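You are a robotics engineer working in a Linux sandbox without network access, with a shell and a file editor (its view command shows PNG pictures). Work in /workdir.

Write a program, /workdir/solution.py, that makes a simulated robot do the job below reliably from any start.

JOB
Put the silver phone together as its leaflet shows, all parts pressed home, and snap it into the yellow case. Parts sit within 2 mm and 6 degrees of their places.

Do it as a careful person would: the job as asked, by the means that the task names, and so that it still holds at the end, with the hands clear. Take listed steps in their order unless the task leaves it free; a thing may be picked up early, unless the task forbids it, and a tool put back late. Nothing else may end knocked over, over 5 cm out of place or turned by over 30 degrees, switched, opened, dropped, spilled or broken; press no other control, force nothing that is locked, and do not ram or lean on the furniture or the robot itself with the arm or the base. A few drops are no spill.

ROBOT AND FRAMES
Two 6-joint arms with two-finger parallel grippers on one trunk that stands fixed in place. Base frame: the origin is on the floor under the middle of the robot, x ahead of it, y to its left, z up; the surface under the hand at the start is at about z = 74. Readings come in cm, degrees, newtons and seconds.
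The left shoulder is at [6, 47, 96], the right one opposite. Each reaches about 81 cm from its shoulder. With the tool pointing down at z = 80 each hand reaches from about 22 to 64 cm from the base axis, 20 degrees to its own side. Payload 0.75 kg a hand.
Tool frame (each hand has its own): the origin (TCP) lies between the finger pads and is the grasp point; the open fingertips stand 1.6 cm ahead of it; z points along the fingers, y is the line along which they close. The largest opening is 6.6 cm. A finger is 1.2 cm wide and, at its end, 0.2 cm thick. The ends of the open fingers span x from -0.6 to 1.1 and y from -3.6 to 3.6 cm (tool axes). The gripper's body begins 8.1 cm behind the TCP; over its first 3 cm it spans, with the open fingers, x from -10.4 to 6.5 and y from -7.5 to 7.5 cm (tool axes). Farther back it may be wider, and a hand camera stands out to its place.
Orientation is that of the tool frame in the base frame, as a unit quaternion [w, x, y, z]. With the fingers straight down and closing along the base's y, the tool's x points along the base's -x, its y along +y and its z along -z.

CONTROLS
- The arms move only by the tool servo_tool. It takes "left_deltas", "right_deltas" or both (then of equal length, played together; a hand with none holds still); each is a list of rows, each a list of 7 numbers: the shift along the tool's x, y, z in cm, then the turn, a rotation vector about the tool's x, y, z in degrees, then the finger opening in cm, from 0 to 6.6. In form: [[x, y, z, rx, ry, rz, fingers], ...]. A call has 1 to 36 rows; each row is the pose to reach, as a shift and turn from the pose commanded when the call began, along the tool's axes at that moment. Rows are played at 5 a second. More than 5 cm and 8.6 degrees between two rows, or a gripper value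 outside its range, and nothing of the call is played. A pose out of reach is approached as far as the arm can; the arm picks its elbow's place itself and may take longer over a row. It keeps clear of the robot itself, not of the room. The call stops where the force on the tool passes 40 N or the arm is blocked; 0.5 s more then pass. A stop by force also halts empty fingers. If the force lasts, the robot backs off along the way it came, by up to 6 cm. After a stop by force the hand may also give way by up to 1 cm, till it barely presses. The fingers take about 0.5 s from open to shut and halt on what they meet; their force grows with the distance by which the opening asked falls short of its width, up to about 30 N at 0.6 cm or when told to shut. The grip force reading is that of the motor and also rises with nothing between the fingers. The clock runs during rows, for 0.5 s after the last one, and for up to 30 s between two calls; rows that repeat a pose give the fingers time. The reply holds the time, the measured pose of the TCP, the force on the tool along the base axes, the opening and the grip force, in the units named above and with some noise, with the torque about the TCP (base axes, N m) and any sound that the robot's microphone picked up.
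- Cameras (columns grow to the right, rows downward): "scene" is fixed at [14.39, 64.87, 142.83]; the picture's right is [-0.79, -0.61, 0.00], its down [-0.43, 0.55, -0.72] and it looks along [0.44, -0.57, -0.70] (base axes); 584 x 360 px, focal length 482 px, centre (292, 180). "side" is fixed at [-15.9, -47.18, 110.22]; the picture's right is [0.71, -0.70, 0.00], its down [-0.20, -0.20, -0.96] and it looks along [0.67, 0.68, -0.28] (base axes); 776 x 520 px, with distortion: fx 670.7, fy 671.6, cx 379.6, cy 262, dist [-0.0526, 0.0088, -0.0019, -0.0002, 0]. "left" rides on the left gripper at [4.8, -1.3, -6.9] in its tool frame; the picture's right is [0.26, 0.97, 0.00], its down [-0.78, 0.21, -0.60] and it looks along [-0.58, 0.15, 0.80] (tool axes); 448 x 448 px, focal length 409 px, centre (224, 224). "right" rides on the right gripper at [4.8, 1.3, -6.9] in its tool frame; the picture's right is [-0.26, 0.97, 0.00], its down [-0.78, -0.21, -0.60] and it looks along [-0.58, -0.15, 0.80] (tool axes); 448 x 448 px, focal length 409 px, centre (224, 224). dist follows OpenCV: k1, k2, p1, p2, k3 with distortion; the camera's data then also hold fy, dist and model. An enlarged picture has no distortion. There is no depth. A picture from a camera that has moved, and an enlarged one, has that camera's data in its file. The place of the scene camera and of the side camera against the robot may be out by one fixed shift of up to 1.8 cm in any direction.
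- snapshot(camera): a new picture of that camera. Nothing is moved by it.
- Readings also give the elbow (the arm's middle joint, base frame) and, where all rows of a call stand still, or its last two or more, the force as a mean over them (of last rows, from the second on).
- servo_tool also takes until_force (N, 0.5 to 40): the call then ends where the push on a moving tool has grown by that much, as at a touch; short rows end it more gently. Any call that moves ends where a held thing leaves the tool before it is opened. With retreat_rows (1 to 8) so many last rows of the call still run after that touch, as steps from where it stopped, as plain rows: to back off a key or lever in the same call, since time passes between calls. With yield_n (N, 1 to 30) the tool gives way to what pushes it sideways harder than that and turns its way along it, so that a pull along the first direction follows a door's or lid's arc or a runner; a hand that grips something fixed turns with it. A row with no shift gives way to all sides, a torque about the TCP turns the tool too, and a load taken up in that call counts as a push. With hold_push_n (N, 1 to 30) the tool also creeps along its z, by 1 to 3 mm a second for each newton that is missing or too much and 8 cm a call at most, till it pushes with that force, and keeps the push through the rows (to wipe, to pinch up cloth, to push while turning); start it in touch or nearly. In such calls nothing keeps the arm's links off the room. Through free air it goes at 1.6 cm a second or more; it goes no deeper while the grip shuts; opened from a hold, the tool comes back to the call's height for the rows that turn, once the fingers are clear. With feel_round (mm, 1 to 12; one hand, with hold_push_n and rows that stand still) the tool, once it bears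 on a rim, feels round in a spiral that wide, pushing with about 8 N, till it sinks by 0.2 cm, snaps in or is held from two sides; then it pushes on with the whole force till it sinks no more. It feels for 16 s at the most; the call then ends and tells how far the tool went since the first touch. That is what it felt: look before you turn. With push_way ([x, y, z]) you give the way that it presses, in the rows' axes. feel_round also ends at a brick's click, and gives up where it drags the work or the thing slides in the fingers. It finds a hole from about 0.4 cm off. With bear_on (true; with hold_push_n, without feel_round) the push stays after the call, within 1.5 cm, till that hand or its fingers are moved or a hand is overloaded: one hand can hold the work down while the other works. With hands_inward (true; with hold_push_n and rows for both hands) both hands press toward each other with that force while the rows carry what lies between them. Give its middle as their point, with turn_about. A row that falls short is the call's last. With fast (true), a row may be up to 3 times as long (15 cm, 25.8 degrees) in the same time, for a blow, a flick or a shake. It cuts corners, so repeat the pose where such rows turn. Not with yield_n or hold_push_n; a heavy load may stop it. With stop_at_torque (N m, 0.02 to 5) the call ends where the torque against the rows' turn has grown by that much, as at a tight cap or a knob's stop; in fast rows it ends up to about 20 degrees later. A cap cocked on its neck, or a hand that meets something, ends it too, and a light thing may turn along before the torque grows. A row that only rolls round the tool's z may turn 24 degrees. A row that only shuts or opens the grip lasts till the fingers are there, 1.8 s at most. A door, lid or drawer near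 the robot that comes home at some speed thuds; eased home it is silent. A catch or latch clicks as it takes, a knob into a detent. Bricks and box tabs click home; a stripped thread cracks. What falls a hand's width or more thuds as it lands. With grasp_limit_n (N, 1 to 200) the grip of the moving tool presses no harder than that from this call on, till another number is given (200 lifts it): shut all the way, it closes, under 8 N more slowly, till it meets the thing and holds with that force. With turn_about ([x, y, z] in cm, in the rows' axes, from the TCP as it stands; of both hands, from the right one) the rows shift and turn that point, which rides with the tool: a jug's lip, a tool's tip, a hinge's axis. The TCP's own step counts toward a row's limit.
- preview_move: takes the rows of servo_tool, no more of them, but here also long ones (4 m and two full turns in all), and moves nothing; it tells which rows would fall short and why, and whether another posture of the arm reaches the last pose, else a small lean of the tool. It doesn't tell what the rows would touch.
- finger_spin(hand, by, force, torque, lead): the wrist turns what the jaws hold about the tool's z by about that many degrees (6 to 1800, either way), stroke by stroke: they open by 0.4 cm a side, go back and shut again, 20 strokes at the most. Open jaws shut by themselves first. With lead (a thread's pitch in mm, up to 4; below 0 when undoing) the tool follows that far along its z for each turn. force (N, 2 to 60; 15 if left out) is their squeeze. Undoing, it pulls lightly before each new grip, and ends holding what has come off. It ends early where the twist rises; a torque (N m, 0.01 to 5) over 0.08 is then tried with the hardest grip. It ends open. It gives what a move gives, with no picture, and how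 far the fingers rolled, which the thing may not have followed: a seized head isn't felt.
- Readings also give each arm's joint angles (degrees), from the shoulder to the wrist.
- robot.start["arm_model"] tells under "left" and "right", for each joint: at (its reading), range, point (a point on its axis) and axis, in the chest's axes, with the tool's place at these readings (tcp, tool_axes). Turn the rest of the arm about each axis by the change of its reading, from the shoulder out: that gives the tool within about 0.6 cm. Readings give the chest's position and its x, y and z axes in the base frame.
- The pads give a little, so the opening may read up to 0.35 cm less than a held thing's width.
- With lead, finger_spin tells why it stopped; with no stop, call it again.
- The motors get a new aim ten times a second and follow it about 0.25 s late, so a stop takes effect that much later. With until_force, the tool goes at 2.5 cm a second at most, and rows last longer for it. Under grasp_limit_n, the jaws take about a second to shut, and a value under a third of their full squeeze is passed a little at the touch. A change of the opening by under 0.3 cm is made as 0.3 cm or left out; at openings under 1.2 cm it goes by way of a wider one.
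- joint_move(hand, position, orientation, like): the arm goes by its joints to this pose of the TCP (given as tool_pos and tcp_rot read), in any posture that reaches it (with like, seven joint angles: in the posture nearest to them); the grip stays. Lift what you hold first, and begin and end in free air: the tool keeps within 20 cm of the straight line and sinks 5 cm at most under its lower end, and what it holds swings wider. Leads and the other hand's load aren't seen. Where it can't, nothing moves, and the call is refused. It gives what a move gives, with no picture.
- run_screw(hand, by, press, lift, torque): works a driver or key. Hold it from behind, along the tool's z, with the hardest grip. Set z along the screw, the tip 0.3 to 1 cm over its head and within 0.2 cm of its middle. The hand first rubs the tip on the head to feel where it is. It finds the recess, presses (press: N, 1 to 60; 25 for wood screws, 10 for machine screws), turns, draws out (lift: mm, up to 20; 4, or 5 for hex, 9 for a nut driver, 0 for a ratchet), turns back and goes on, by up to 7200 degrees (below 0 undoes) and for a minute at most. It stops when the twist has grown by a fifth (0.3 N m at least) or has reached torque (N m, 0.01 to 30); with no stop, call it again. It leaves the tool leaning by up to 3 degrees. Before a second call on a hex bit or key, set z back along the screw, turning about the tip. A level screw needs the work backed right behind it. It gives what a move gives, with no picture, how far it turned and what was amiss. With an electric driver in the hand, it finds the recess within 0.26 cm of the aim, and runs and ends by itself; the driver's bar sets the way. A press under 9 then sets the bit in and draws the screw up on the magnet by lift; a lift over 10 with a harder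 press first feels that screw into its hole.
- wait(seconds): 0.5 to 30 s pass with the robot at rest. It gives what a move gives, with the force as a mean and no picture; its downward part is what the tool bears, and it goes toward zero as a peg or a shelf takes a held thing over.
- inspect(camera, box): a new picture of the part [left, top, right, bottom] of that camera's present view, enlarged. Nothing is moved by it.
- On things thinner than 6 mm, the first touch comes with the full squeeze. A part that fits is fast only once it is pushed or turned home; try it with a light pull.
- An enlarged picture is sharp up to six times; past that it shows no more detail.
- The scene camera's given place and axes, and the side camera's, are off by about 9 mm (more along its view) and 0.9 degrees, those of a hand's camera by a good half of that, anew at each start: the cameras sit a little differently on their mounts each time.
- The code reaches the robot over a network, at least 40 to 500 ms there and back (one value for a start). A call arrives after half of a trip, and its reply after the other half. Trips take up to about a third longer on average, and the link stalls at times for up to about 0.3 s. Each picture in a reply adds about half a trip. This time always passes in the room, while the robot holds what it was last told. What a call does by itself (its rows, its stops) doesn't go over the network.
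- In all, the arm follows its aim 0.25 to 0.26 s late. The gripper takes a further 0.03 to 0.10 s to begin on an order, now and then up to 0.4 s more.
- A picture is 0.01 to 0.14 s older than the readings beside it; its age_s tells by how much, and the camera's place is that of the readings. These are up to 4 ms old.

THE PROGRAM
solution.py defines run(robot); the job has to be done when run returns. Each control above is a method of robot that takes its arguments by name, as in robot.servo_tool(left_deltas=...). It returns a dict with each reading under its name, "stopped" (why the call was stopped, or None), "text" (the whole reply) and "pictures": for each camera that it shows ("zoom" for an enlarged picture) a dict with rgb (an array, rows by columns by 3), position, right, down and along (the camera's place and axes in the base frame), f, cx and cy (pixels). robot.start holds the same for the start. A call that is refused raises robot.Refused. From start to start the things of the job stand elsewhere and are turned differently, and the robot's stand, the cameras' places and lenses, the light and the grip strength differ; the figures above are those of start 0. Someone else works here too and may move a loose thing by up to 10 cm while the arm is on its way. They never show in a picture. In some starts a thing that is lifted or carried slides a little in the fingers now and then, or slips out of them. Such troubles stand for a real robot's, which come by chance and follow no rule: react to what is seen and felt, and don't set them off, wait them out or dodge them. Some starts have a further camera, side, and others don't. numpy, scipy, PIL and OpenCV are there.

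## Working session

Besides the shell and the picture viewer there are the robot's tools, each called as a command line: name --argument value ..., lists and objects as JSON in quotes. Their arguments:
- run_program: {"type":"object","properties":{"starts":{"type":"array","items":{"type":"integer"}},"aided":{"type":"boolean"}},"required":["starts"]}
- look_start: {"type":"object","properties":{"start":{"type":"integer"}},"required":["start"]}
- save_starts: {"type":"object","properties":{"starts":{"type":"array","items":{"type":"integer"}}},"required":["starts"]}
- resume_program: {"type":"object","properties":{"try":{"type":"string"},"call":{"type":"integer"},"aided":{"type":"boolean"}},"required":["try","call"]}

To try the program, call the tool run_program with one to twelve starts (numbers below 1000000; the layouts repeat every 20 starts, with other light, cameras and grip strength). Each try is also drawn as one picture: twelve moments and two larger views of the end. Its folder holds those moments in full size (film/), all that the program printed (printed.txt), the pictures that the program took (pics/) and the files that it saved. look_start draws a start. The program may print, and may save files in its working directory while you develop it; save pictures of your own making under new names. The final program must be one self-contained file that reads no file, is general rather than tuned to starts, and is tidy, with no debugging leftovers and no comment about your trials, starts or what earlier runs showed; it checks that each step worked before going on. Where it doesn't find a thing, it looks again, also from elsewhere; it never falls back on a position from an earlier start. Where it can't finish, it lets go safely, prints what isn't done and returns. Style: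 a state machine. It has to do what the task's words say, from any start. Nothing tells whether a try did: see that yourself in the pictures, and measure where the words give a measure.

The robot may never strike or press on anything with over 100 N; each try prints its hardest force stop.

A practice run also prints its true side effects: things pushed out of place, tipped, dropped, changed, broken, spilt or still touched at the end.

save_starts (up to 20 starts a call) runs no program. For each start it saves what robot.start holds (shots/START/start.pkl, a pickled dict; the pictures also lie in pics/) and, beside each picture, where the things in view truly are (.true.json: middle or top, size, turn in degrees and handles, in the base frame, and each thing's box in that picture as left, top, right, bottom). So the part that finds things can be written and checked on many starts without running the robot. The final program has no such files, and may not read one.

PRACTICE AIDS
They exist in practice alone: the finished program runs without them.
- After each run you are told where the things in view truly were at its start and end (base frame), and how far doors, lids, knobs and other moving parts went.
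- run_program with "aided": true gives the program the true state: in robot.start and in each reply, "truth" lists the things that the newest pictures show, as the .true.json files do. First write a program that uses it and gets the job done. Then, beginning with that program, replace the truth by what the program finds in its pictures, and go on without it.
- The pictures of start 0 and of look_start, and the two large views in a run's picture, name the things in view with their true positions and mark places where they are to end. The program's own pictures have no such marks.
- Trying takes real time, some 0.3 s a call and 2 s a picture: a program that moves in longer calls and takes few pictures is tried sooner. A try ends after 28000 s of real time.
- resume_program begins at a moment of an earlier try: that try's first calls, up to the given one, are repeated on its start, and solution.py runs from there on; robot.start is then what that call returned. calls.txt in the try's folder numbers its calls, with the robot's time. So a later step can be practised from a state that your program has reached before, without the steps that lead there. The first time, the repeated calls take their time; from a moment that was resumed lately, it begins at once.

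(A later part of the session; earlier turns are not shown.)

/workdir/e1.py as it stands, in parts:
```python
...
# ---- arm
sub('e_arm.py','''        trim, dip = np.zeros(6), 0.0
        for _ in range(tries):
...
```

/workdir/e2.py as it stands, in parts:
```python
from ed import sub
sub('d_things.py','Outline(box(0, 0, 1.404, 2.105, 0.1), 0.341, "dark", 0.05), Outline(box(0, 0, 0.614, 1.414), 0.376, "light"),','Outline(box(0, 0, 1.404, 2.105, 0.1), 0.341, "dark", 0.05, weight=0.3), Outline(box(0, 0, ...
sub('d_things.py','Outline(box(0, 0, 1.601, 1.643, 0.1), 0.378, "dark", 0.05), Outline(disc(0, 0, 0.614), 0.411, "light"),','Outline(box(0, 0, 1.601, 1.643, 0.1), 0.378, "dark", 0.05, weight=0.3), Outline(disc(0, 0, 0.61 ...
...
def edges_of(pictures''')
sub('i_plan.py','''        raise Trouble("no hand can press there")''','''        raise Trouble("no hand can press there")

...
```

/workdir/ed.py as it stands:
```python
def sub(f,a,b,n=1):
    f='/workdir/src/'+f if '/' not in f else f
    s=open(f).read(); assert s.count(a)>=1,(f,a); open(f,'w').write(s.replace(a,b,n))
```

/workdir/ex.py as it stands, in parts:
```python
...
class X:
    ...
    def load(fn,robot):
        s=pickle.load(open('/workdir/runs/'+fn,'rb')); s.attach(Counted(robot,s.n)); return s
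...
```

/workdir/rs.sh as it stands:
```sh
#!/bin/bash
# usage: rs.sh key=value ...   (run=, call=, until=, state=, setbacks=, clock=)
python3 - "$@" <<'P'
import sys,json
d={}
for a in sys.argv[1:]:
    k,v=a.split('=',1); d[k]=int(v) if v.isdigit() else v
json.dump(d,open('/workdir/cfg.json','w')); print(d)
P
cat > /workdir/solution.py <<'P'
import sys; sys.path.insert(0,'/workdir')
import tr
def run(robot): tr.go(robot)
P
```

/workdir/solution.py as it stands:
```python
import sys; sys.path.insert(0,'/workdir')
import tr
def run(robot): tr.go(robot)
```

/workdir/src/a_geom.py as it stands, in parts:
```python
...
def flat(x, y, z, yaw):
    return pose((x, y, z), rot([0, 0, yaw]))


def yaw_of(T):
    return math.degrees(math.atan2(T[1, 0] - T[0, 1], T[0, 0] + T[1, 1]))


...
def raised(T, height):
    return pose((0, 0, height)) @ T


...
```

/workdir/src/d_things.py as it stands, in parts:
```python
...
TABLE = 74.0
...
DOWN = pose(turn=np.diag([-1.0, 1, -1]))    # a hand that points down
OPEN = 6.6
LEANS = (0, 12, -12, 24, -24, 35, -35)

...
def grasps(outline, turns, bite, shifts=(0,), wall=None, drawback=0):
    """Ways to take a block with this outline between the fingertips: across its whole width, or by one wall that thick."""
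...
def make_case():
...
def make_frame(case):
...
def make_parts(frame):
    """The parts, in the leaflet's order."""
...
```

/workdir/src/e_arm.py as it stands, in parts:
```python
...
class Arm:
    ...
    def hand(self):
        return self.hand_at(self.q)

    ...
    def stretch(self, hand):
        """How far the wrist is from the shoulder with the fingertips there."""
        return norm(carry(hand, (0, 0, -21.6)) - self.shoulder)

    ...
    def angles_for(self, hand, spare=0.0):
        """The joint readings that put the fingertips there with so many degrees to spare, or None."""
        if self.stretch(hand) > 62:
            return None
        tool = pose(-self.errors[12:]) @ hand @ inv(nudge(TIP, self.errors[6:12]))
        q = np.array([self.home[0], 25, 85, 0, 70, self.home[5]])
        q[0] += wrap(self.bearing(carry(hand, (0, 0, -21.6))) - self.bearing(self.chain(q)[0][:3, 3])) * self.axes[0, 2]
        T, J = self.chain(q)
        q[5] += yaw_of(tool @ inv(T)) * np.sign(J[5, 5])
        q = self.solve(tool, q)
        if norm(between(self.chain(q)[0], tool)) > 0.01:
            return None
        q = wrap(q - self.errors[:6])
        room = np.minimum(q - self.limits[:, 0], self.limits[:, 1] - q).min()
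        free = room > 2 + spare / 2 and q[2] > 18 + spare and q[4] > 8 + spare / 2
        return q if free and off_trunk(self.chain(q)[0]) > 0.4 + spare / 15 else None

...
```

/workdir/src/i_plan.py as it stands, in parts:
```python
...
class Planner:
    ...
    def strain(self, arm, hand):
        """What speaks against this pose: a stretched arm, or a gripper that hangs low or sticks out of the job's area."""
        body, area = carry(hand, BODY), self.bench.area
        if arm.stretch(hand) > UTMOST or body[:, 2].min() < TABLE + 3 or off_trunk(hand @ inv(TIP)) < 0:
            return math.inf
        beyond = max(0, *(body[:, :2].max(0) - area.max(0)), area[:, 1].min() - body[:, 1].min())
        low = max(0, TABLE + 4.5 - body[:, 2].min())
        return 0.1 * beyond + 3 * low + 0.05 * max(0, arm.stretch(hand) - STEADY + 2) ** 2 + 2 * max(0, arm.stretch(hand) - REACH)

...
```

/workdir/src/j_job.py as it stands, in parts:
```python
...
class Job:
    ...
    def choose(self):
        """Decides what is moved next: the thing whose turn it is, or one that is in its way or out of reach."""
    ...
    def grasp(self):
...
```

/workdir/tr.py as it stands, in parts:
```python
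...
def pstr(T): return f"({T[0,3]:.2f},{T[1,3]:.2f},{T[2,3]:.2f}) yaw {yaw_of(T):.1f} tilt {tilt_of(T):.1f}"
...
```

```bash
cd /workdir && cat > t32.py <<'P'
import sys,pickle; from dev import *
import tr,dev
job,name,truth=pickle.load(open('runs/049_start16/ck_379.pkl','rb')); b,p=job.bench,job.planner
t=b.battery; arm=b.arms[0]; print(arm.limits.T, arm.errors)
for g in t.grasps:
    h=t.T@g.hand
    if arm.stretch(h)<60 and g.opening-g.width>1.0 or arm.stretch(h)<60 and g.opening==6.6:
        if abs(g.hand[0,3])+abs(g.hand[1,3])<.1: print(round(yaw_of(g.hand@DOWN)),g.lean,'%.1f'%arm.stretch(h),arm.angles_for(h,-30),arm.angles_for(raised(h,4),-30))
for x in range(44,54,1):
    h=flat(x,10,75,0)@DOWN; print(x,'%.1f'%arm.stretch(h),arm.angles_for(h,-30))
P
python3 t32.py
```

```text
[[-175. -104.    2. -175. -105. -175.]
 [ 175.   70.  178.  175.  126.  175.]] [-0.89 -0.   -0.19  2.92 -1.89  0.07 -0.02  0.01  0.02 -0.05 -0.01 -0.02  0.01  0.27  0.01]
0 -24 58.2 [ 45.4   67.22  40.44 -34.92  55.99  56.46] [ 45.4   63.09  40.89 -33.61  59.13  54.14]
0 -35 56.0 [ 47.52  62.92  54.51 -54.63  45.43  76.05] [ 47.52  58.25  55.73 -51.94  47.64  72.26]
90 24 59.8 [ 33.51  70.83  29.38  10.38  64.64 114.41] [ 33.51  67.42  28.54   9.92  68.78 115.47]
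90 35 58.3 [ 30.21  65.98  42.63  25.84  54.52 100.59] [ 30.21  61.88  42.96  24.57  57.84 102.77]
180 24 58.2 [  45.73   65.91   43.93  -36.03   54.13 -121.66] [  45.73   61.67   44.51  -34.6    57.21 -124.08]
180 35 56.0 [  47.82   62.5    56.47  -56.23   44.56 -101.74] [  47.82   57.73   57.82  -53.42   46.66 -105.62]
-90 -24 59.8 [ 34.13  72.29  25.99   9.71  66.38 -64.33] [ 34.13  69.12  24.71   9.3   70.73 -63.29]
-90 -35 58.3 [ 30.82  66.19  41.49  25.04  55.   -78.06] [ 30.82  62.19  41.66  23.8   58.41 -75.91]
44 53.0 [45.06 50.48 67.41 -2.87 64.31 44.06]
45 53.8 [44.33 51.96 64.43 -2.87 65.81 43.32]
46 54.5 [43.61 53.54 61.24 -2.88 67.42 42.61]
47 55.2 [42.91 55.24 57.82 -2.88 69.14 41.91]
48 56.0 [42.23 57.09 54.09 -2.88 71.02 41.24]
49 56.7 [41.57 59.13 49.98 -2.88 73.09 40.58]
50 57.5 [40.93 61.43 45.35 -2.88 75.42 39.93]
51 58.3 [40.3  64.11 39.94 -2.88 78.15 39.31]
52 59.0 [39.69 67.45 33.21 -2.89 81.54 38.7 ]
53 59.8 [39.09 72.5  23.01 -2.89 86.68 38.1 ]
```

```bash
cd /workdir && python3 - <<'P'
from ed import sub
sub('d_things.py','LEANS = (0, 12, -12, 24, -24, 35, -35)','LEANS = (0, 12, -12, 22, -22, 29, -29, 35, -35)')
sub('i_plan.py','body[:, 2].min() < TABLE + 3 or','body[:, 2].min() < TABLE + 2.5 or')
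sub('e_arm.py','free = room > 2 + spare / 2 and','free = room > 2 + spare / 4 and')
P
cat > t33.py <<'P'
# offline: first plans from a checkpoint with fresh grasp lists
import sys,pickle; from dev import *
import tr,dev
def fresh(job):
    b=job.bench; c=make_case(); f=make_frame(c); P={t.key:t for t in [c,f,*make_parts(f)]}
    for t in b.loose:
        t.grasps=[g for g in P[t.key].grasps if t.key!='frame' or len(job.steps)==10 or g.width>1]
job,name,truth=pickle.load(open(sys.argv[1],'rb')); fresh(job); b,p=job.bench,job.planner
if len(sys.argv)>2: exec(sys.argv[2])
for t in b.loose: t.lost=False
t0=time.time(); print(Job.choose.plain(job)); q=job.plan
print(q.thing.key,q.arm.side,'turn',round(yaw_of(q.grasp.hand@DOWN)),q.grasp.hand[:3,3],'lean',q.grasp.lean,'bite %.2f cost %.1f'%(q.grasp.bite,q.cost),q.site is not None and tr.pstr(q.site),'%.1fs'%(time.time()-t0))
P
python3 t33.py runs/049_start16/ck_379.pkl; python3 t33.py runs/049_start13/ck_81.pkl
```

```text
<bound method traced.<locals>.g of <dev.Job object at 0x7fc54058f0e0>>
speaker right turn 0 [-0.    0.    0.26] lean 0 bite 0.11 cost 10.5 False 0.1s
<bound method traced.<locals>.g of <dev.Job object at 0x7f40b316f0e0>>
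frame right turn -90 [6.31 1.4  0.44] lean -22 bite 0.30 cost 13.9 (30.00,-5.50,74.00) yaw -75.0 tilt 0.0 1.1s
```

```bash
cd /workdir && python3 t33.py runs/049_start16/ck_379.pkl "Job.next_step.plain(job)"; cat > patch.py <<'P'
c=make_case(); f=make_frame(c); P={t.key:t for t in [c,f,*make_parts(f)]}
for t in job.bench.loose:
    t.grasps=[]
    for g in P[t.key].grasps:
        if t.key!='frame' or len(job.steps)==10 or g.width>1: t.grasps.append(g)
P
./rs.sh run=049_start6 call=481
```

```text
Pressed home: loudspeaker
<bound method traced.<locals>.g of <dev.Job object at 0x7f2b0f2670e0>>
frame left turn 0 [-0.   0.   0.2] lean 0 bite 0.43 cost 0.1 (34.50,9.50,74.00) yaw -96.4 tilt 0.0 0.6s
{'run': '049_start6', 'call': 481}
```

resume_program --try "049_start6" --call 481 --aided true

```text
start 6: the program ran to its end; ended at 1069 s after 170 calls; force stops 0; side effects: none; picture: runs/050_start6/film.png
truly, at the start (base frame, cm): yellow phone case middle [52.9, 3.9, 74.4], turned -93.0 degrees; earpiece speaker middle [40.8, 30.6, 75.5], turned -18.0 degrees; square loudspeaker middle [40.3, -14.5, 75.5], turned -119.0 degrees; vibration motor middle [38.7, -19.8, 75.5], turned -27.0 degrees; silver phone frame middle [41.8, 3.6, 74.3], turned -105.0 degrees; green logic board middle [45.1, 18.2, 75.4], turned -108.0 degrees; steel shield lid middle [48.2, 23.0, 75.4], turned -94.0 degrees; camera module middle [49.3, 27.8, 75.5], turned -117.0 degrees; blue charging board middle [41.9, -9.3, 75.5], turned -99.0 degrees; slim red battery middle [55.8, 6.5, 75.1], turned -159.0 degrees; black touch screen middle [48.4, -17.0, 75.4], turned -110.0 degrees; square parts board middle [43.1, 24.1, 74.6], turned -108.0 degrees; square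 parts board middle [45.1, -16.0, 74.6], turned -107.0 degrees
truly, at the end (base frame, cm): yellow phone case middle [33.6, -3.8, 74.4], turned -93.0 degrees; earpiece speaker middle [32.6, 1.4, 74.4], turned -94.0 degrees; square loudspeaker middle [34.8, -9.1, 74.5], turned 87.0 degrees; vibration motor middle [31.5, -8.8, 74.5], turned -93.0 degrees; silver phone frame middle [33.6, -3.8, 74.5], turned -93.0 degrees; green logic board middle [33.7, -0.9, 74.4], turned -93.0 degrees; steel shield lid middle [33.6, -0.9, 74.6], turned -92.0 degrees; camera module middle [35.1, 1.3, 74.5], turned -94.0 degrees; blue charging board middle [33.0, -9.0, 74.5], turned -91.0 degrees; slim red battery middle [33.5, -5.1, 74.5], turned -93.0 degrees; black touch screen middle [33.6, -3.8, 74.9], turned -93.0 degrees; square parts board middle [43.1, 24.1, 74.6], turned -108.0 degrees; green lead middle [40.9, 55.5, 74.2]; square parts board middle [45.1, -16.0, 74.6], turned -107.0 degrees; blue silicone pad middle [47.0, -53.8, 75.4], turned -88.0 degrees; green plug middle [52.2, 52.1, 74.5], turned -90.0 degrees
Pressed home: screen
[562] grasp frame: Setback: stopped in row 5 (left hand): the held thing left the tool; the commanded pose is now the measured one
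Pressed home: phone
The phone is put together and sits in its case.
calls 651 pics 37 clock 1068
```

```bash
cd /workdir && grep -v "ease\|follow" runs/050_start6/log.txt | cut -c1-190 | head -64
```

```text
[481] t=786 LOWER screen
  [486] held s0.94 v0.65 moved [  0.08   0.01   0.15   1.12 -21.22  -0.44] opening 5.81 (39.07,-29.55,77.29) yaw -5.3 tilt 21.1 true [38.0, -29.3] z[74.9, 80.2] yaw -5.0 tilt 21
  [493] see frame s0.88 v0.63 (39.00,-29.52,74.02) yaw -4.7 tilt 0.2 moved [-0.   -0.02  0.02  0.04 -0.15  0.4 ] true [38.2, -29.3] z[74.0, 74.6] yaw -4.0 tilt 0
[493] t=810 CHOOSE screen
  plan screen right turn 180 at [0.   0.   0.02] lean 0 room 0.9 bite 0.29 cost 1.35 seat cpu 0.0
[493] t=810 SIZE_UP screen
  [495] see frame s0.85 v0.63 (38.97,-29.54,73.99) yaw -4.6 tilt 0.2 moved [-0.03 -0.02 -0.01  0.07 -0.13  0.02] true [38.2, -29.3] z[74.0, 74.6] yaw -4.0 tilt 0
[495] t=812 GRASP screen
  [497] see screen s0.95 v0.76 (49.23,-17.24,75.22) yaw -110.4 tilt 0.6 moved [-0.1  -0.01 -0.07 -0.11 -0.6  -0.2 ] true [48.4, -17.0] z[75.3, 75.6] yaw -110.0 tilt 0
  [499] see screen s0.92 v0.77 (49.22,-17.29,75.25) yaw -110.2 tilt 0.3 moved [-0.    0.01 -0.03 -0.27 -0.1   0.06] true [48.4, -17.0] z[75.3, 75.6] yaw -110.0 tilt 0
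  [514] held s0.97 v0.71 moved [ 0.04  0.   -0.02 -0.23  0.01 -0.14] opening 5.72 (48.99,-17.55,77.01) yaw -110.3 tilt 1.1 true [48.2, -17.2] z[77.0, 77.4] yaw -110.0 tilt 1
[514] t=841 LOWER screen
  [518] see frame s0.93 v0.34 (38.92,-29.54,74.01) yaw -4.5 tilt 0.0 moved [-0.04 -0.01  0.01  0.01  0.03  0.11] true [38.2, -29.3] z[74.0, 74.6] yaw -4.0 tilt 0
  [520] held s0.99 v0.71 moved [-0.   -0.    0.    0.2  -0.06 -0.03] opening 5.72 (38.95,-29.42,77.42) yaw -4.6 tilt 0.2 true [38.1, -29.2] z[77.4, 77.7] yaw -4.0 tilt 0
  [523] held s0.99 v0.71 moved [-0.02 -0.   -0.01  0.14 -0.09 -0.  ] opening 5.72 (38.99,-29.49,74.72) yaw -4.3 tilt 0.4 true [38.2, -29.3] z[74.7, 75.1] yaw -4.0 tilt 0
  [529] held s0.96 v0.71 moved [ 0.   -0.   -0.    0.05  0.    0.  ] opening 5.72 (38.96,-29.49,74.82) yaw -4.6 tilt 0.1 true [38.2, -29.3] z[74.9, 75.1] yaw -4.0 tilt 0
[531] t=867 CHECK screen
  [533] see screen s0.99 v0.76 (38.97,-29.54,74.63) yaw -4.5 tilt 0.2 moved [ 0.   -0.01 -0.05 -0.26  0.25  0.12] true [38.2, -29.3] z[74.7, 75.0] yaw -4.0 tilt 0
  LIE screen [ 0.03 -0.    0.09 -0.19  0.14  0.03] true tilt 0
[533] t=868 PRESS screen
  [540] bear 14.0 [0.15 0.07 0.09] low 0.06 [ 0.9  0.5 22.3]
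  [541] heard: snap
  [542] bear 21.0 [ 0.12  0.06 -0.03] low -0.03 [-0.8 -0.1 26.7]
[543] t=886 CHECK screen
  [545] see screen s0.99 v0.75 (39.02,-29.53,74.52) yaw -4.3 tilt 0.3 moved [ 0.09  0.02 -0.05 -0.3   0.21  0.22] true [38.2, -29.3] z[74.6, 74.8] yaw -4.0 tilt 0
  LIE screen [ 0.09  0.02 -0.02 -0.3   0.21  0.22] true tilt 0
[545] t=888 NEXT_STEP screen
[545] t=888 CHOOSE frame
  [550] see case s1.00 v0.99 (53.77,3.57,74.01) yaw -93.1 tilt 0.6 moved [-0.02  0.06  0.    0.54 -0.15 -0.08] true [52.9, 3.9] z[74.0, 74.9] yaw -93.0 tilt 0
  plan case left turn 90 at [-6.55  0.    0.52] lean -22 room 1.4 bite 0.42 cost 1.60 site (34.50,-4.00,74.00) yaw -93.0 tilt 0.0 cpu 1.7
[550] t=900 GRASP frame
  [552] see case s0.96 v0.37 (53.83,3.69,74.08) yaw -92.7 tilt 0.5 moved [-0.13  0.11  0.07  0.37 -0.11  0.31] true [52.9, 3.9] z[74.0, 74.9] yaw -93.0 tilt 0
  [554] see case s1.00 v0.27 (53.83,3.71,74.07) yaw -92.8 tilt 0.6 moved [-0.05  0.02  0.05  0.4  -0.34 -0.06] true [52.9, 3.9] z[74.0, 74.9] yaw -93.0 tilt 0
  [562] stopped: stopped in row 5 (left hand): the held thing left the tool; the commanded pose is now the measured one
  TROUBLE stopped in row 5 (left hand): the held thing left the tool; the commanded pose is now the measured one
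[562] t=921 BACK_OFF frame
[564] t=923 CHOOSE frame
  [567] see case s1.00 v0.99 (53.59,4.24,74.00) yaw -93.4 tilt 0.5 moved [-0.41 -0.23 -3.61 -0.01  0.02 -0.46] true [52.8, 4.6] z[74.0, 74.9] yaw -93.0 tilt 0
  plan case left turn -90 at [-6.55  0.    0.47] lean 12 room 1.4 bite 0.42 cost 1.67 site (34.50,-4.00,74.00) yaw -93.3 tilt 0.0 cpu 1.6
[567] t=926 GRASP frame
  [570] see case s1.00 v0.50 (53.70,4.34,74.08) yaw -93.1 tilt 0.2 moved [-0.11  0.15  0.08  0.15  0.02  0.21] true [52.8, 4.6] z[74.0, 74.9] yaw -93.0 tilt 0
  [572] see case s1.00 v0.40 (53.70,4.34,74.10) yaw -93.2 tilt 0.4 moved [-0.03  0.03  0.09  0.34 -0.02  0.03] true [52.8, 4.6] z[74.0, 74.9] yaw -93.0 tilt 0
  [581] held s1.00 v0.27 moved [-0.01  0.02 -0.04 -0.42  0.08 -0.08] opening 0.13 (53.57,4.47,77.55) yaw -93.1 tilt 0.3 true [52.7, 4.7] z[77.4, 78.4] yaw -93.0 tilt 1
[581] t=950 LOWER frame
  [583] held s1.00 v0.27 moved [ 0.    0.   -0.01 -0.5  -0.04  0.03] opening 0.13 (34.44,-3.91,77.13) yaw -93.1 tilt 0.5 true [33.6, -3.7] z[77.1, 78.2] yaw -93.0 tilt 1
  [590] see case s0.99 v0.53 (34.49,-3.90,73.92) yaw -93.2 tilt 0.2 moved [-0.1  -0.01 -0.08  0.21  0.06  0.19] true [33.6, -3.8] z[74.0, 74.9] yaw -93.0 tilt 0
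[590] t=963 CHOOSE frame
  plan frame right turn 180 at [-0.   0.   0.2] lean 0 room 0.7 bite 0.43 cost 1.07 seat cpu 0.0
[590] t=963 SIZE_UP frame
  [596] see case s1.00 v0.75 (34.39,-4.02,73.98) yaw -93.5 tilt 0.2 moved [ 0.12 -0.09 -0.   -0.13  0.2  -0.37] true [33.6, -3.8] z[74.0, 74.9] yaw -93.0 tilt 0
[596] t=981 GRASP frame
  [598] see frame s1.00 v0.76 (39.01,-29.54,73.99) yaw -4.3 tilt 0.2 moved [ 0.06 -0.01 -0.02 -0.2   0.15  0.22] true [38.2, -29.3] z[74.0, 74.6] yaw -4.0 tilt 0
  [600] see frame s1.00 v0.78 (39.02,-29.53,73.96) yaw -4.4 tilt 0.1 moved [ 0.04  0.01 -0.04 -0.07  0.07 -0.01] true [38.2, -29.3] z[74.0, 74.6] yaw -4.0 tilt 0
  [617] held s0.98 v0.70 moved [ 0.05  0.    0.02 -0.58 -0.08 -0.12] opening 5.79 (38.99,-29.67,77.09) yaw -4.3 tilt 0.9 true [38.1, -29.4] z[77.1, 77.8] yaw -4.0 tilt 0
[617] t=1013 LOWER frame
  [619] see case s0.88 v0.44 (34.38,-3.97,74.01) yaw -93.5 tilt 0.2 moved [-0.01 -0.03  0.02 -0.02  0.19  0.03] true [33.6, -3.8] z[74.0, 74.9] yaw -93.0 tilt 0
  [621] held s1.00 v0.70 moved [-0.02  0.   -0.01  0.21 -0.03 -0.  ] opening 5.79 (34.42,-4.11,77.36) yaw -93.5 tilt 0.2 true [33.6, -3.9] z[77.3, 78.1] yaw -93.0 tilt 1
  [624] held s0.88 v0.70 moved [-0.01  0.    0.    0.03 -0.31 -0.04] opening 5.79 (34.44,-4.06,74.86) yaw -93.6 tilt 0.3 true [33.6, -3.8] z[74.8, 75.6] yaw -94.0 tilt 1
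  [636] held s1.00 v0.70 moved [ 0.01 -0.    0.01  0.03 -0.05 -0.01] opening 5.79 (34.42,-4.00,75.07) yaw -93.6 tilt 0.1 true [33.6, -3.7] z[75.0, 75.8] yaw -94.0 tilt 0
[638] t=1046 CHECK frame
  [640] see case s0.98 v0.72 (34.36,-4.02,73.98) yaw -93.5 tilt 0.1 moved [ 0.05 -0.02 -0.01 -0.03  0.12  0.03] true [33.6, -3.8] z[74.0, 74.9] yaw -93.0 tilt 0
  [640] see frame s0.99 v0.77 (34.39,-3.95,74.24) yaw -93.6 tilt 0.4 moved [-0.12  0.01 -0.04 -0.17 -0.5  -0.05] true [33.6, -3.8] z[74.3, 74.9] yaw -94.0 tilt 0
  LIE frame [-0.08  0.02  0.1  -0.29 -0.33 -0.03] true tilt 0
[640] t=1048 PRESS frame
```

```bash
cd /workdir && ./rs.sh run=x calls=049_start16:379,049_start13:81 until=earpiece
```

```text
{'run': 'x', 'calls': '049_start16:379,049_start13:81', 'until': 'earpiece'}
```

resume_program --try "049_start16" --call 379 --aided true

```text
start 16: the program ran to its end; ended at 904 s after 210 calls; force stops 0; side effects: none; picture: runs/051_start16/film.png
truly, at the start (base frame, cm): yellow phone case middle [55.4, 8.6, 74.4], turned 117.0 degrees; earpiece speaker middle [46.4, 36.2, 75.5], turned -7.0 degrees; square loudspeaker middle [42.0, -11.9, 75.5], turned -124.0 degrees; vibration motor middle [39.9, -17.0, 75.5], turned -32.0 degrees; silver phone frame middle [39.2, 12.2, 74.3], turned -79.0 degrees; green logic board middle [53.2, 24.8, 75.4], turned -97.0 degrees; steel shield lid middle [55.2, 30.1, 75.4], turned -83.0 degrees; camera module middle [55.4, 35.2, 75.5], turned -106.0 degrees; blue charging board middle [44.0, -6.8, 75.5], turned -104.0 degrees; slim red battery middle [58.7, 7.5, 75.0], turned -2.0 degrees; black touch screen middle [49.8, -15.2, 75.4], turned -115.0 degrees; square parts board middle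 [50.0, 30.3, 74.6], turned -97.0 degrees; square parts board middle [46.6, -13.8, 74.6], turned -112.0 degrees
truly, at the end (base frame, cm): yellow phone case middle [38.2, 12.5, 74.4], turned 116.0 degrees; earpiece speaker middle [41.6, 8.4, 74.4], turned 116.0 degrees; square loudspeaker middle [34.5, 16.5, 74.5], turned -64.0 degrees; vibration motor middle [37.5, 17.9, 74.4], turned 116.0 degrees; silver phone frame middle [38.2, 12.5, 74.5], turned 116.0 degrees; green logic board middle [39.4, 9.9, 74.4], turned 117.0 degrees; steel shield lid middle [39.5, 9.9, 74.6], turned 115.0 degrees; camera module middle [39.3, 7.3, 74.5], turned 116.0 degrees; blue charging board middle [36.1, 17.2, 74.5], turned 115.0 degrees; slim red battery middle [37.6, 13.6, 74.5], turned 116.0 degrees; black touch screen middle [38.2, 12.5, 74.9], turned 117.0 degrees; square parts board middle [50.0, 30.3, 74.6], turned -97.0 degrees; blue silicone pad middle [47.0, -48.8, 75.4], turned -88.0 degrees; square parts board middle [46.6, -13.8, 74.6], turned -112.0 degrees; green lead middle [40.9, 60.5, 74.2]; open red phone middle [55.2, -48.8, 75.6], turned -93.0 degrees
Pressed home: loudspeaker
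Pressed home: battery
Pressed home: screen
Pressed home: phone
The phone is put together and sits in its case.
calls 589 pics 50 clock 904
```

resume_program --try "049_start13" --call 81 --aided true

```text
start 13: the program ran to its end; ended at 440 s after 162 calls; force stops 0; side effects: none; picture: runs/052_start13/film.png
truly, at the start (base frame, cm): yellow phone case middle [41.5, -9.7, 74.4], turned -78.0 degrees; earpiece speaker middle [30.2, 19.0, 75.5], turned -18.0 degrees; square loudspeaker middle [29.8, -29.8, 75.5], turned -113.0 degrees; vibration motor middle [28.8, -35.2, 75.5], turned -21.0 degrees; silver phone frame middle [23.7, -9.8, 74.3], turned -76.0 degrees; green logic board middle [34.6, 6.6, 75.4], turned -108.0 degrees; steel shield lid middle [37.6, 11.4, 75.4], turned -94.0 degrees; camera module middle [38.7, 16.3, 75.5], turned -117.0 degrees; blue charging board middle [30.8, -24.4, 75.5], turned -93.0 degrees; slim red battery middle [28.7, 6.5, 75.3], turned 129.0 degrees; black touch screen middle [38.1, -31.4, 75.4], turned -104.0 degrees; square parts board middle [32.5, 12.5, 74.6], turned -108.0 degrees; square parts board middle [34.7, -30.7, 74.6], turned -101.0 degrees; smartphone leaflet middle [63.2, -18.4, 87.3], turned -101.0 degrees; open red phone middle [40.2, -68.8, 75.6], turned -93.0 degrees; blue silicone pad middle [32.0, -68.8, 75.4], turned -88.0 degrees
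truly, at the end (base frame, cm): yellow phone case middle [41.5, -9.7, 74.4], turned -78.0 degrees; earpiece speaker middle [30.1, 19.1, 75.5], turned -17.0 degrees; square loudspeaker middle [29.8, -29.8, 75.5], turned -113.0 degrees; vibration motor middle [28.8, -35.2, 75.5], turned -21.0 degrees; silver phone frame middle [30.1, -5.4, 74.3], turned -74.0 degrees; green logic board middle [29.3, -2.6, 74.3], turned -75.0 degrees; steel shield lid middle [29.2, -2.6, 74.5], turned -77.0 degrees; camera module middle [38.7, 16.4, 75.5], turned -116.0 degrees; blue charging board middle [30.8, -24.4, 75.5], turned -93.0 degrees; slim red battery middle [28.6, 6.4, 75.2], turned 128.0 degrees; black touch screen middle [38.1, -31.4, 75.4], turned -104.0 degrees; square parts board middle [32.5, 12.6, 74.6], turned -107.0 degrees; square parts board middle [34.7, -30.7, 74.6], turned -101.0 degrees; smartphone leaflet middle [63.2, -18.4, 87.3], turned -101.0 degrees; green plug middle [37.2, 37.1, 74.5], turned -90.0 degrees; green lead middle [25.9, 40.5, 74.2]
Pressed home: logic board
Pressed home: shield lid
stopped by cfg
calls 243 pics 38 clock 439
```

```bash
cd /workdir && : > patch.py && ./rs.sh setbacks=7
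```

```text
{'setbacks': 7}
```

run_program --starts '[3,8,14,15,17,18,19,24]' --aided true

```text
start 3: the program ran to its end; ended at 926 s after 641 calls; force stops 0; side effects: none; picture: runs/053_start3/film.png
truly, at the start (base frame, cm): yellow phone case middle [51.4, -5.6, 74.4], turned -43.0 degrees; earpiece speaker middle [33.5, 21.8, 75.5], turned 16.0 degrees; square loudspeaker middle [40.1, -29.4, 75.5], turned -98.0 degrees; vibration motor middle [40.5, -34.9, 75.5], turned -6.0 degrees; silver phone frame middle [37.8, -6.8, 74.3], turned -90.0 degrees; green logic board middle [44.1, 13.9, 75.4], turned -74.0 degrees; steel shield lid middle [44.0, 19.6, 75.4], turned -60.0 degrees; camera module middle [42.2, 24.3, 75.5], turned -83.0 degrees; blue charging board middle [39.7, -23.9, 75.5], turned -78.0 degrees; slim red battery middle [40.9, 8.8, 74.6], turned 12.0 degrees; black touch screen middle [48.6, -28.8, 75.4], turned -89.0 degrees; square parts board middle [39.1, 17.7, 74.6], turned -74.0 degrees; square parts board middle [45.1, -29.0, 74.6], turned -86.0 degrees; smartphone leaflet middle [73.3, -6.6, 87.3], turned -98.0 degrees; blue silicone pad middle [42.0, -63.8, 75.4], turned -88.0 degrees; green plug middle [47.2, 42.1, 74.5], turned -90.0 degrees
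truly, at the end (base frame, cm): yellow phone case middle [38.6, -12.6, 74.4], turned -23.0 degrees; earpiece speaker middle [33.4, -11.7, 74.4], turned -23.0 degrees; square loudspeaker middle [44.0, -13.2, 74.5], turned 157.0 degrees; vibration motor middle [42.7, -16.3, 74.4], turned -23.0 degrees; silver phone frame middle [38.6, -12.6, 74.5], turned -23.0 degrees; green logic board middle [36.0, -11.4, 74.4], turned -23.0 degrees; steel shield lid middle [35.9, -11.5, 74.6], turned -23.0 degrees; camera module middle [34.4, -9.4, 74.5], turned -23.0 degrees; blue charging board middle [43.3, -14.8, 74.5], turned -23.0 degrees; slim red battery middle [39.8, -13.1, 74.5], turned -23.0 degrees; black touch screen middle [38.6, -12.6, 74.9], turned -23.0 degrees; green lead middle [35.9, 45.5, 74.2]; square parts board middle [45.1, -29.0, 74.6], turned -86.0 degrees; square parts board middle [39.0, 17.8, 74.6], turned -73.0 degrees; green plug middle [47.2, 42.1, 74.5], turned -90.0 degrees; green plug middle [47.2, 48.9, 74.5], turned -90.0 degrees
Pressed home: logic board
[134] grasp shield: Setback: the fingers missed the shield lid
Pressed home: shield lid
Pressed home: earpiece
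Pressed home: camera module
[291] lower charger: Setback: the right arm can't reach that far
[293] lower charger: Setback: the right arm can't reach that far
[295] lower charger: Setback: the right arm can't reach that far
Pressed home: charging board
Not yet in its seat: vibration motor
Pressed home: vibration motor
Pressed home: loudspeaker
Pressed home: battery
Pressed home: screen
Not yet in its seat: phone
Not yet in its seat: phone
[623] grasp frame: Setback: the fingers missed the phone
Pressed home: phone
The phone is put together and sits in its case.
calls 641 pics 186 clock 926

start 8: the program ran to its end; ended at 857 s after 568 calls; force stops 0; side effects: none; picture: runs/053_start8/film.png
truly, at the start (base frame, cm): yellow phone case middle [54.5, -4.5, 74.4], turned -92.0 degrees; earpiece speaker middle [43.3, 24.4, 75.5], turned -16.0 degrees; square loudspeaker middle [44.0, -30.0, 75.5], turned -94.0 degrees; vibration motor middle [44.7, -35.4, 75.5], turned -2.0 degrees; silver phone frame middle [44.3, -3.4, 74.3], turned -77.0 degrees; green logic board middle [48.0, 12.1, 75.4], turned -106.0 degrees; steel shield lid middle [50.9, 17.0, 75.4], turned -92.0 degrees; camera module middle [51.9, 21.9, 75.5], turned -115.0 degrees; blue charging board middle [43.2, -24.5, 75.5], turned -74.0 degrees; slim red battery middle [47.6, -19.9, 74.6], turned 66.0 degrees; black touch screen middle [52.4, -28.8, 75.4], turned -85.0 degrees; square parts board middle [48.9, -29.3, 74.6], turned -82.0 degrees; square parts board middle [45.8, 18.0, 74.6], turned -106.0 degrees; smartphone leaflet middle [76.0, -2.9, 87.3], turned -71.0 degrees
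truly, at the end (base frame, cm): yellow phone case middle [38.5, -12.9, 74.4], turned -132.0 degrees; earpiece speaker middle [41.0, -8.3, 74.5], turned -131.0 degrees; square loudspeaker middle [36.2, -17.9, 74.5], turned 48.0 degrees; vibration motor middle [33.7, -15.6, 74.4], turned -132.0 degrees; silver phone frame middle [38.5, -12.9, 74.5], turned -132.0 degrees; green logic board middle [40.4, -10.8, 74.4], turned -132.0 degrees; steel shield lid middle [40.4, -10.7, 74.6], turned -132.0 degrees; camera module middle [42.9, -9.9, 74.5], turned -131.0 degrees; blue charging board middle [34.9, -16.7, 74.5], turned -133.0 degrees; slim red battery middle [37.6, -13.9, 74.5], turned -132.0 degrees; black touch screen middle [38.5, -12.9, 74.9], turned -132.0 degrees; green lead middle [40.9, 45.5, 74.2]; square parts board middle [48.9, -29.3, 74.6], turned -82.0 degrees; square parts board middle [45.8, 18.0, 74.6], turned -106.0 degrees; green plug middle [52.2, 42.1, 74.5], turned -90.0 degrees; green plug middle [52.2, 48.9, 74.5], turned -90.0 degrees
Pressed home: logic board
Pressed home: shield lid
Pressed home: earpiece
Pressed home: camera module
Pressed home: charging board
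Pressed home: vibration motor
Pressed home: loudspeaker
Pressed home: battery
Pressed home: screen
Pressed home: phone
The phone is put together and sits in its case.
calls 568 pics 160 clock 857

start 14: the program ran to its end; ended at 1148 s after 620 calls; force stops 0; side effects: none; picture: runs/053_start14/film.png
truly, at the start (base frame, cm): yellow phone case middle [57.2, 0.0, 74.4], turned 117.0 degrees; earpiece speaker middle [41.0, 25.5, 75.5], turned 3.0 degrees; square loudspeaker middle [38.3, -21.7, 75.5], turned -83.0 degrees; vibration motor middle [40.1, -26.9, 75.5], turned 9.0 degrees; silver phone frame middle [40.3, 0.9, 74.3], turned -92.0 degrees; green logic board middle [49.7, 15.5, 75.4], turned -87.0 degrees; steel shield lid middle [50.7, 21.1, 75.4], turned -73.0 degrees; camera module middle [50.0, 26.1, 75.5], turned -96.0 degrees; blue charging board middle [36.5, -16.5, 75.5], turned -63.0 degrees; slim red battery middle [35.3, 12.4, 74.5], turned 84.0 degrees; black touch screen middle [46.3, -19.0, 75.4], turned -74.0 degrees; square parts board middle [43.0, -20.1, 74.6], turned -71.0 degrees; square parts board middle [45.6, 20.3, 74.6], turned -87.0 degrees
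truly, at the end (base frame, cm): yellow phone case middle [38.8, 35.5, 74.4], turned 177.0 degrees; earpiece speaker middle [44.0, 36.5, 74.4], turned 177.0 degrees; square loudspeaker middle [33.5, 34.2, 74.5], turned 177.0 degrees; vibration motor middle [33.7, 37.5, 74.4], turned 177.0 degrees; silver phone frame middle [38.8, 35.5, 74.5], turned 177.0 degrees; green logic board middle [41.7, 35.4, 74.4], turned 177.0 degrees; steel shield lid middle [41.7, 35.5, 74.6], turned 179.0 degrees; camera module middle [43.9, 34.0, 74.5], turned 177.0 degrees; blue charging board middle [33.6, 36.0, 74.5], turned 178.0 degrees; slim red battery middle [37.5, 35.5, 74.5], turned 177.0 degrees; black touch screen middle [38.8, 35.5, 74.9], turned 177.0 degrees; green lead middle [40.9, 50.5, 74.2]; square parts board middle [43.0, -20.1, 74.6], turned -71.0 degrees; square parts board middle [45.5, 20.3, 74.6], turned -86.0 degrees; green plug middle [52.2, 47.1, 74.5], turned -90.0 degrees; blue silicone pad middle [47.0, -58.8, 75.4], turned -88.0 degrees
Pressed home: logic board
Not yet in its seat: shield lid
Pressed home: shield lid
Pressed home: earpiece
Pressed home: camera module
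Pressed home: charging board
[334] grasp motor: Setback: stopped in row 4 (right hand): the held thing left the tool; the commanded pose is now the measured one
Pressed home: vibration motor
Pressed home: loudspeaker
[443] grasp battery: Setback: the battery isn't where it was
Pressed home: battery
Pressed home: screen
Pressed home: phone
The phone is put together and sits in its case.
calls 620 pics 168 clock 1148

start 15: the program ran to its end; ended at 1968 s after 1518 calls; force stops 0; side effects: none; picture: runs/053_start15/film.png
truly, at the start (base frame, cm): yellow phone case middle [40.7, 5.9, 74.4], turned 147.0 degrees; earpiece speaker middle [30.2, 34.7, 75.5], turned -28.0 degrees; square loudspeaker middle [33.4, -13.6, 75.5], turned -124.0 degrees; vibration motor middle [31.3, -18.7, 75.5], turned -32.0 degrees; silver phone frame middle [27.6, 6.4, 74.3], turned -89.0 degrees; green logic board middle [32.3, 21.6, 75.4], turned -118.0 degrees; steel shield lid middle [36.2, 25.8, 75.4], turned -104.0 degrees; camera module middle [38.2, 30.4, 75.5], turned -127.0 degrees; blue charging board middle [35.5, -8.5, 75.5], turned -104.0 degrees; slim red battery middle [43.1, -5.8, 74.5], turned 84.0 degrees; black touch screen middle [41.3, -16.8, 75.4], turned -115.0 degrees; square parts board middle [38.0, -15.5, 74.6], turned -112.0 degrees; square parts board middle [31.3, 27.8, 74.6], turned -118.0 degrees; smartphone leaflet middle [62.7, 9.4, 87.3], turned -94.0 degrees
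truly, at the end (base frame, cm): yellow phone case middle [40.7, 5.9, 74.4], turned 147.0 degrees; earpiece speaker middle [26.6, 6.9, 74.3], turned -70.0 degrees; square loudspeaker middle [33.4, -13.6, 75.5], turned -124.0 degrees; vibration motor middle [31.3, -18.7, 75.5], turned -32.0 degrees; silver phone frame middle [29.6, 2.5, 74.3], turned -69.0 degrees; green logic board middle [28.6, 5.3, 74.3], turned -69.0 degrees; steel shield lid middle [28.5, 5.2, 74.5], turned -69.0 degrees; camera module middle [29.0, 7.8, 74.3], turned -70.0 degrees; blue charging board middle [28.9, 1.2, 74.3], turned 51.0 degrees; slim red battery middle [43.1, -5.8, 74.5], turned 84.0 degrees; black touch screen middle [41.3, -16.8, 75.4], turned -115.0 degrees; green plug middle [37.2, 52.1, 74.5], turned -90.0 degrees; square parts board middle [31.3, 27.8, 74.6], turned -118.0 degrees; green plug middle [37.2, 58.9, 74.5], turned -90.0 degrees; green lead middle [25.9, 55.5, 74.2]; white plug middle [36.9, 67.1, 74.4], turned -90.0 degrees
Pressed home: logic board
Pressed home: shield lid
[185] lower earpiece: Setback: stopped in row 12 (left hand): the held thing left the tool; the commanded pose is now the measured one
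Pressed home: earpiece
Pressed home: camera module
[320] lower charger: Setback: stopped in row 4 (right hand): the held thing left the tool; the commanded pose is now the measured one
[519] choose charger: Setback: the charging board is nowhere to be seen
[713] choose charger: Setback: the charging board is nowhere to be seen
[909] choose charger: Setback: the charging board is nowhere to be seen
[1112] choose charger: Setback: the charging board is nowhere to be seen
[1317] choose charger: Setback: the charging board is nowhere to be seen
[1518] choose charger: Setback: the charging board is nowhere to be seen
stopped by cfg
calls 1518 pics 955 clock 1967

start 17: the program ran to its end; ended at 806 s after 548 calls; force stops 0; side effects: none; picture: runs/053_start17/film.png
truly, at the start (base frame, cm): yellow phone case middle [44.3, -5.9, 74.4], turned -74.0 degrees; earpiece speaker middle [38.1, 19.7, 75.5], turned -9.0 degrees; square loudspeaker middle [30.6, -25.3, 75.5], turned -110.0 degrees; vibration motor middle [29.9, -30.8, 75.5], turned -18.0 degrees; silver phone frame middle [34.5, -7.9, 74.3], turned -88.0 degrees; green logic board middle [44.4, 8.1, 75.4], turned -99.0 degrees; steel shield lid middle [46.6, 13.3, 75.4], turned -85.0 degrees; camera module middle [47.0, 18.3, 75.5], turned -108.0 degrees; blue charging board middle [31.4, -19.9, 75.5], turned -90.0 degrees; slim red battery middle [34.9, 25.7, 74.5], turned -136.0 degrees; black touch screen middle [39.1, -26.5, 75.4], turned -101.0 degrees; square parts board middle [41.4, 13.6, 74.6], turned -99.0 degrees; square parts board middle [35.6, -26.0, 74.6], turned -98.0 degrees; blue silicone pad middle [42.0, -63.8, 75.4], turned -88.0 degrees; open red phone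 middle [50.2, -63.8, 75.6], turned -93.0 degrees; green plug middle [47.1, 42.1, 74.5], turned -90.0 degrees
truly, at the end (base frame, cm): yellow phone case middle [44.2, -5.9, 74.4], turned -74.0 degrees; earpiece speaker middle [41.5, -1.3, 74.5], turned -74.0 degrees; square loudspeaker middle [47.0, -10.5, 74.5], turned 106.0 degrees; vibration motor middle [43.9, -11.4, 74.4], turned -74.0 degrees; silver phone frame middle [44.2, -5.9, 74.5], turned -74.0 degrees; green logic board middle [43.3, -3.2, 74.4], turned -74.0 degrees; steel shield lid middle [43.2, -3.2, 74.6], turned -75.0 degrees; camera module middle [43.9, -0.6, 74.5], turned -73.0 degrees; blue charging board middle [45.4, -11.0, 74.5], turned -74.0 degrees; slim red battery middle [44.5, -7.2, 74.5], turned -74.0 degrees; black touch screen middle [44.2, -5.9, 74.9], turned -74.0 degrees; square parts board middle [35.6, -26.0, 74.6], turned -98.0 degrees; green lead middle [35.9, 45.5, 74.2]; green plug middle [47.1, 42.1, 74.5], turned -90.0 degrees; square parts board middle [41.4, 13.7, 74.6], turned -99.0 degrees; green plug middle [47.1, 48.9, 74.5], turned -90.0 degrees
Pressed home: logic board
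Pressed home: shield lid
Pressed home: earpiece
Pressed home: camera module
Pressed home: charging board
Pressed home: vibration motor
Pressed home: loudspeaker
Pressed home: battery
Pressed home: screen
Pressed home: phone
The phone is put together and sits in its case.
calls 548 pics 153 clock 806

start 18: the program ran to its end; ended at 956 s after 602 calls; force stops 0; side effects: none; picture: runs/053_start18/film.png
truly, at the start (base frame, cm): yellow phone case middle [51.1, 1.8, 74.4], turned -87.0 degrees; earpiece speaker middle [37.1, 32.4, 75.5], turned -32.0 degrees; square loudspeaker middle [32.9, -17.5, 75.5], turned -102.0 degrees; vibration motor middle [33.0, -23.0, 75.5], turned -10.0 degrees; silver phone frame middle [38.4, 0.6, 74.3], turned -78.0 degrees; green logic board middle [38.3, 19.3, 75.4], turned -122.0 degrees; steel shield lid middle [42.4, 23.2, 75.4], turned -108.0 degrees; camera module middle [44.7, 27.6, 75.5], turned -131.0 degrees; blue charging board middle [32.9, -12.0, 75.5], turned -82.0 degrees; slim red battery middle [50.0, 31.0, 74.5], turned 169.0 degrees; black touch screen middle [41.4, -17.4, 75.4], turned -93.0 degrees; square parts board middle [37.7, 25.5, 74.6], turned -122.0 degrees; square parts board middle [37.9, -17.4, 74.6], turned -90.0 degrees; smartphone leaflet middle [68.9, 2.8, 87.3], turned -98.0 degrees; green plug middle [47.2, 52.1, 74.5], turned -90.0 degrees
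truly, at the end (base frame, cm): yellow phone case middle [32.5, 13.0, 74.7], turned 151.0 degrees; earpiece speaker middle [37.7, 11.6, 74.6], turned 151.0 degrees; square loudspeaker middle [27.2, 14.2, 74.9], turned -29.0 degrees; vibration motor middle [28.8, 17.0, 74.9], turned 151.0 degrees; silver phone frame middle [32.5, 13.0, 74.7], turned 151.0 degrees; green logic board middle [35.1, 11.6, 74.6], turned 151.0 degrees; steel shield lid middle [35.1, 11.7, 74.8], turned 150.0 degrees; camera module middle [36.4, 9.4, 74.5], turned 151.0 degrees; blue charging board middle [28.1, 15.7, 74.9], turned 151.0 degrees; slim red battery middle [31.4, 13.6, 74.8], turned 151.0 degrees; black touch screen middle [32.5, 13.0, 75.1], turned 151.0 degrees; square parts board middle [28.2, 27.7, 74.6], turned -144.0 degrees; square parts board middle [37.9, -17.4, 74.6], turned -90.0 degrees; green lead middle [35.9, 55.5, 74.2]; blue silicone pad middle [42.0, -53.8, 75.4], turned -88.0 degrees; green plug middle [47.2, 52.1, 74.5], turned -90.0 degrees
Pressed home: logic board
Not yet in its seat: shield lid
Pressed home: shield lid
Pressed home: earpiece
Pressed home: camera module
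Pressed home: charging board
Pressed home: vibration motor
Pressed home: loudspeaker
Pressed home: battery
Pressed home: screen
Not yet in its seat: phone
Pressed home: phone
The phone is put together and sits in its case.
calls 602 pics 174 clock 956

start 19: the program ran to its end; ended at 799 s after 575 calls; force stops 0; side effects: none; picture: runs/053_start19/film.png
truly, at the start (base frame, cm): yellow phone case middle [43.3, -4.7, 74.4], turned -78.0 degrees; earpiece speaker middle [35.1, 21.2, 75.5], turned -9.0 degrees; square loudspeaker middle [38.3, -28.0, 75.5], turned -106.0 degrees; vibration motor middle [38.0, -33.5, 75.5], turned -14.0 degrees; silver phone frame middle [29.4, -3.5, 74.3], turned -125.0 degrees; green logic board middle [41.5, 9.6, 75.4], turned -99.0 degrees; steel shield lid middle [43.7, 14.9, 75.4], turned -85.0 degrees; camera module middle [44.0, 19.9, 75.5], turned -108.0 degrees; blue charging board middle [38.7, -22.5, 75.5], turned -86.0 degrees; slim red battery middle [26.8, 0.8, 74.6], turned -108.0 degrees; black touch screen middle [46.8, -28.6, 75.4], turned -97.0 degrees; square parts board middle [43.3, -28.3, 74.6], turned -94.0 degrees; square parts board middle [38.5, 15.1, 74.6], turned -99.0 degrees; smartphone leaflet middle [67.8, 3.0, 87.3], turned -79.0 degrees; blue silicone pad middle [37.0, -63.8, 75.4], turned -88.0 degrees; open red phone middle [45.2, -63.8, 75.6], turned -93.0 degrees
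truly, at the end (base frame, cm): yellow phone case middle [43.2, -4.7, 74.4], turned -78.0 degrees; earpiece speaker middle [40.9, 0.1, 74.5], turned -78.0 degrees; square loudspeaker middle [45.8, -9.5, 74.5], turned 102.0 degrees; vibration motor middle [42.6, -10.2, 74.4], turned 101.0 degrees; silver phone frame middle [43.2, -4.7, 74.5], turned -78.0 degrees; green logic board middle [42.7, -1.9, 74.4], turned -78.0 degrees; steel shield lid middle [42.6, -1.9, 74.6], turned -78.0 degrees; camera module middle [43.4, 0.6, 74.5], turned -78.0 degrees; blue charging board middle [44.1, -9.8, 74.5], turned -78.0 degrees; slim red battery middle [43.5, -6.0, 74.5], turned -78.0 degrees; black touch screen middle [43.2, -4.7, 74.9], turned -78.0 degrees; green lead middle [30.9, 45.5, 74.2]; green plug middle [42.2, 42.1, 74.5], turned -90.0 degrees; square parts board middle [43.3, -28.3, 74.6], turned -94.0 degrees; green plug middle [42.2, 48.9, 74.5], turned -90.0 degrees; square parts board middle [38.5, 15.2, 74.6], turned -99.0 degrees
Pressed home: logic board
Pressed home: shield lid
Pressed home: earpiece
Pressed home: camera module
Pressed home: charging board
[354] lower motor: Setback: stopped in row 4 (right hand): the held thing left the tool; the commanded pose is now the measured one
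Not yet in its seat: vibration motor
Pressed home: vibration motor
Pressed home: loudspeaker
Pressed home: battery
Pressed home: screen
Pressed home: phone
The phone is put together and sits in its case.
calls 575 pics 170 clock 799

start 24: the program ran to its end; ended at 947 s after 596 calls; force stops 0; side effects: none; picture: runs/053_start24/film.png
truly, at the start (base frame, cm): yellow phone case middle [50.7, -6.8, 74.7], turned 151.0 degrees; earpiece speaker middle [40.1, 15.0, 75.5], turned 0.0 degrees; square loudspeaker middle [41.0, -33.9, 75.5], turned -112.0 degrees; vibration motor middle [40.0, -39.3, 75.5], turned -20.0 degrees; silver phone frame middle [36.3, -16.1, 74.3], turned -84.0 degrees; green logic board middle [48.1, 4.5, 75.4], turned -90.0 degrees; steel shield lid middle [49.5, 10.0, 75.4], turned -76.0 degrees; camera module middle [49.1, 15.0, 75.5], turned -99.0 degrees; blue charging board middle [41.9, -28.5, 75.5], turned -92.0 degrees; slim red battery middle [52.5, -1.6, 74.5], turned 72.0 degrees; black touch screen middle [49.3, -35.4, 75.4], turned -103.0 degrees; square parts board middle [44.3, 9.5, 74.6], turned -90.0 degrees; square parts board middle [45.9, -34.8, 74.6], turned -100.0 degrees; smartphone leaflet middle [71.1, -21.3, 87.3], turned -95.0 degrees; green plug middle [47.1, 37.1, 74.5], turned -90.0 degrees
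truly, at the end (base frame, cm): yellow phone case middle [42.7, -15.9, 74.4], turned 151.0 degrees; earpiece speaker middle [47.8, -17.3, 74.4], turned 151.0 degrees; square loudspeaker middle [37.4, -14.7, 74.5], turned -29.0 degrees; vibration motor middle [39.0, -11.9, 74.4], turned 151.0 degrees; silver phone frame middle [42.7, -15.9, 74.5], turned 151.0 degrees; green logic board middle [45.2, -17.3, 74.4], turned 151.0 degrees; steel shield lid middle [45.3, -17.2, 74.6], turned 151.0 degrees; camera module middle [46.6, -19.5, 74.5], turned 151.0 degrees; blue charging board middle [38.2, -13.2, 74.5], turned 154.0 degrees; slim red battery middle [41.5, -15.3, 74.5], turned 151.0 degrees; black touch screen middle [42.7, -15.9, 74.9], turned 151.0 degrees; green lead middle [35.9, 40.5, 74.2]; square parts board middle [45.9, -34.8, 74.6], turned -100.0 degrees; green plug middle [47.1, 37.1, 74.5], turned -90.0 degrees; green plug middle [47.1, 43.9, 74.5], turned -90.0 degrees; white plug middle [46.9, 52.1, 74.4], turned -90.0 degrees
Pressed home: logic board
Not yet in its seat: shield lid
Pressed home: shield lid
Pressed home: earpiece
Pressed home: camera module
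[309] lower charger: Setback: stopped in row 5 (right hand): the held thing left the tool; the commanded pose is now the measured one
Pressed home: charging board
Pressed home: vibration motor
Pressed home: loudspeaker
[465] grasp battery: Setback: the battery isn't where it was
Pressed home: battery
Pressed home: screen
Pressed home: phone
The phone is put together and sits in its case.
calls 596 pics 177 clock 947
```

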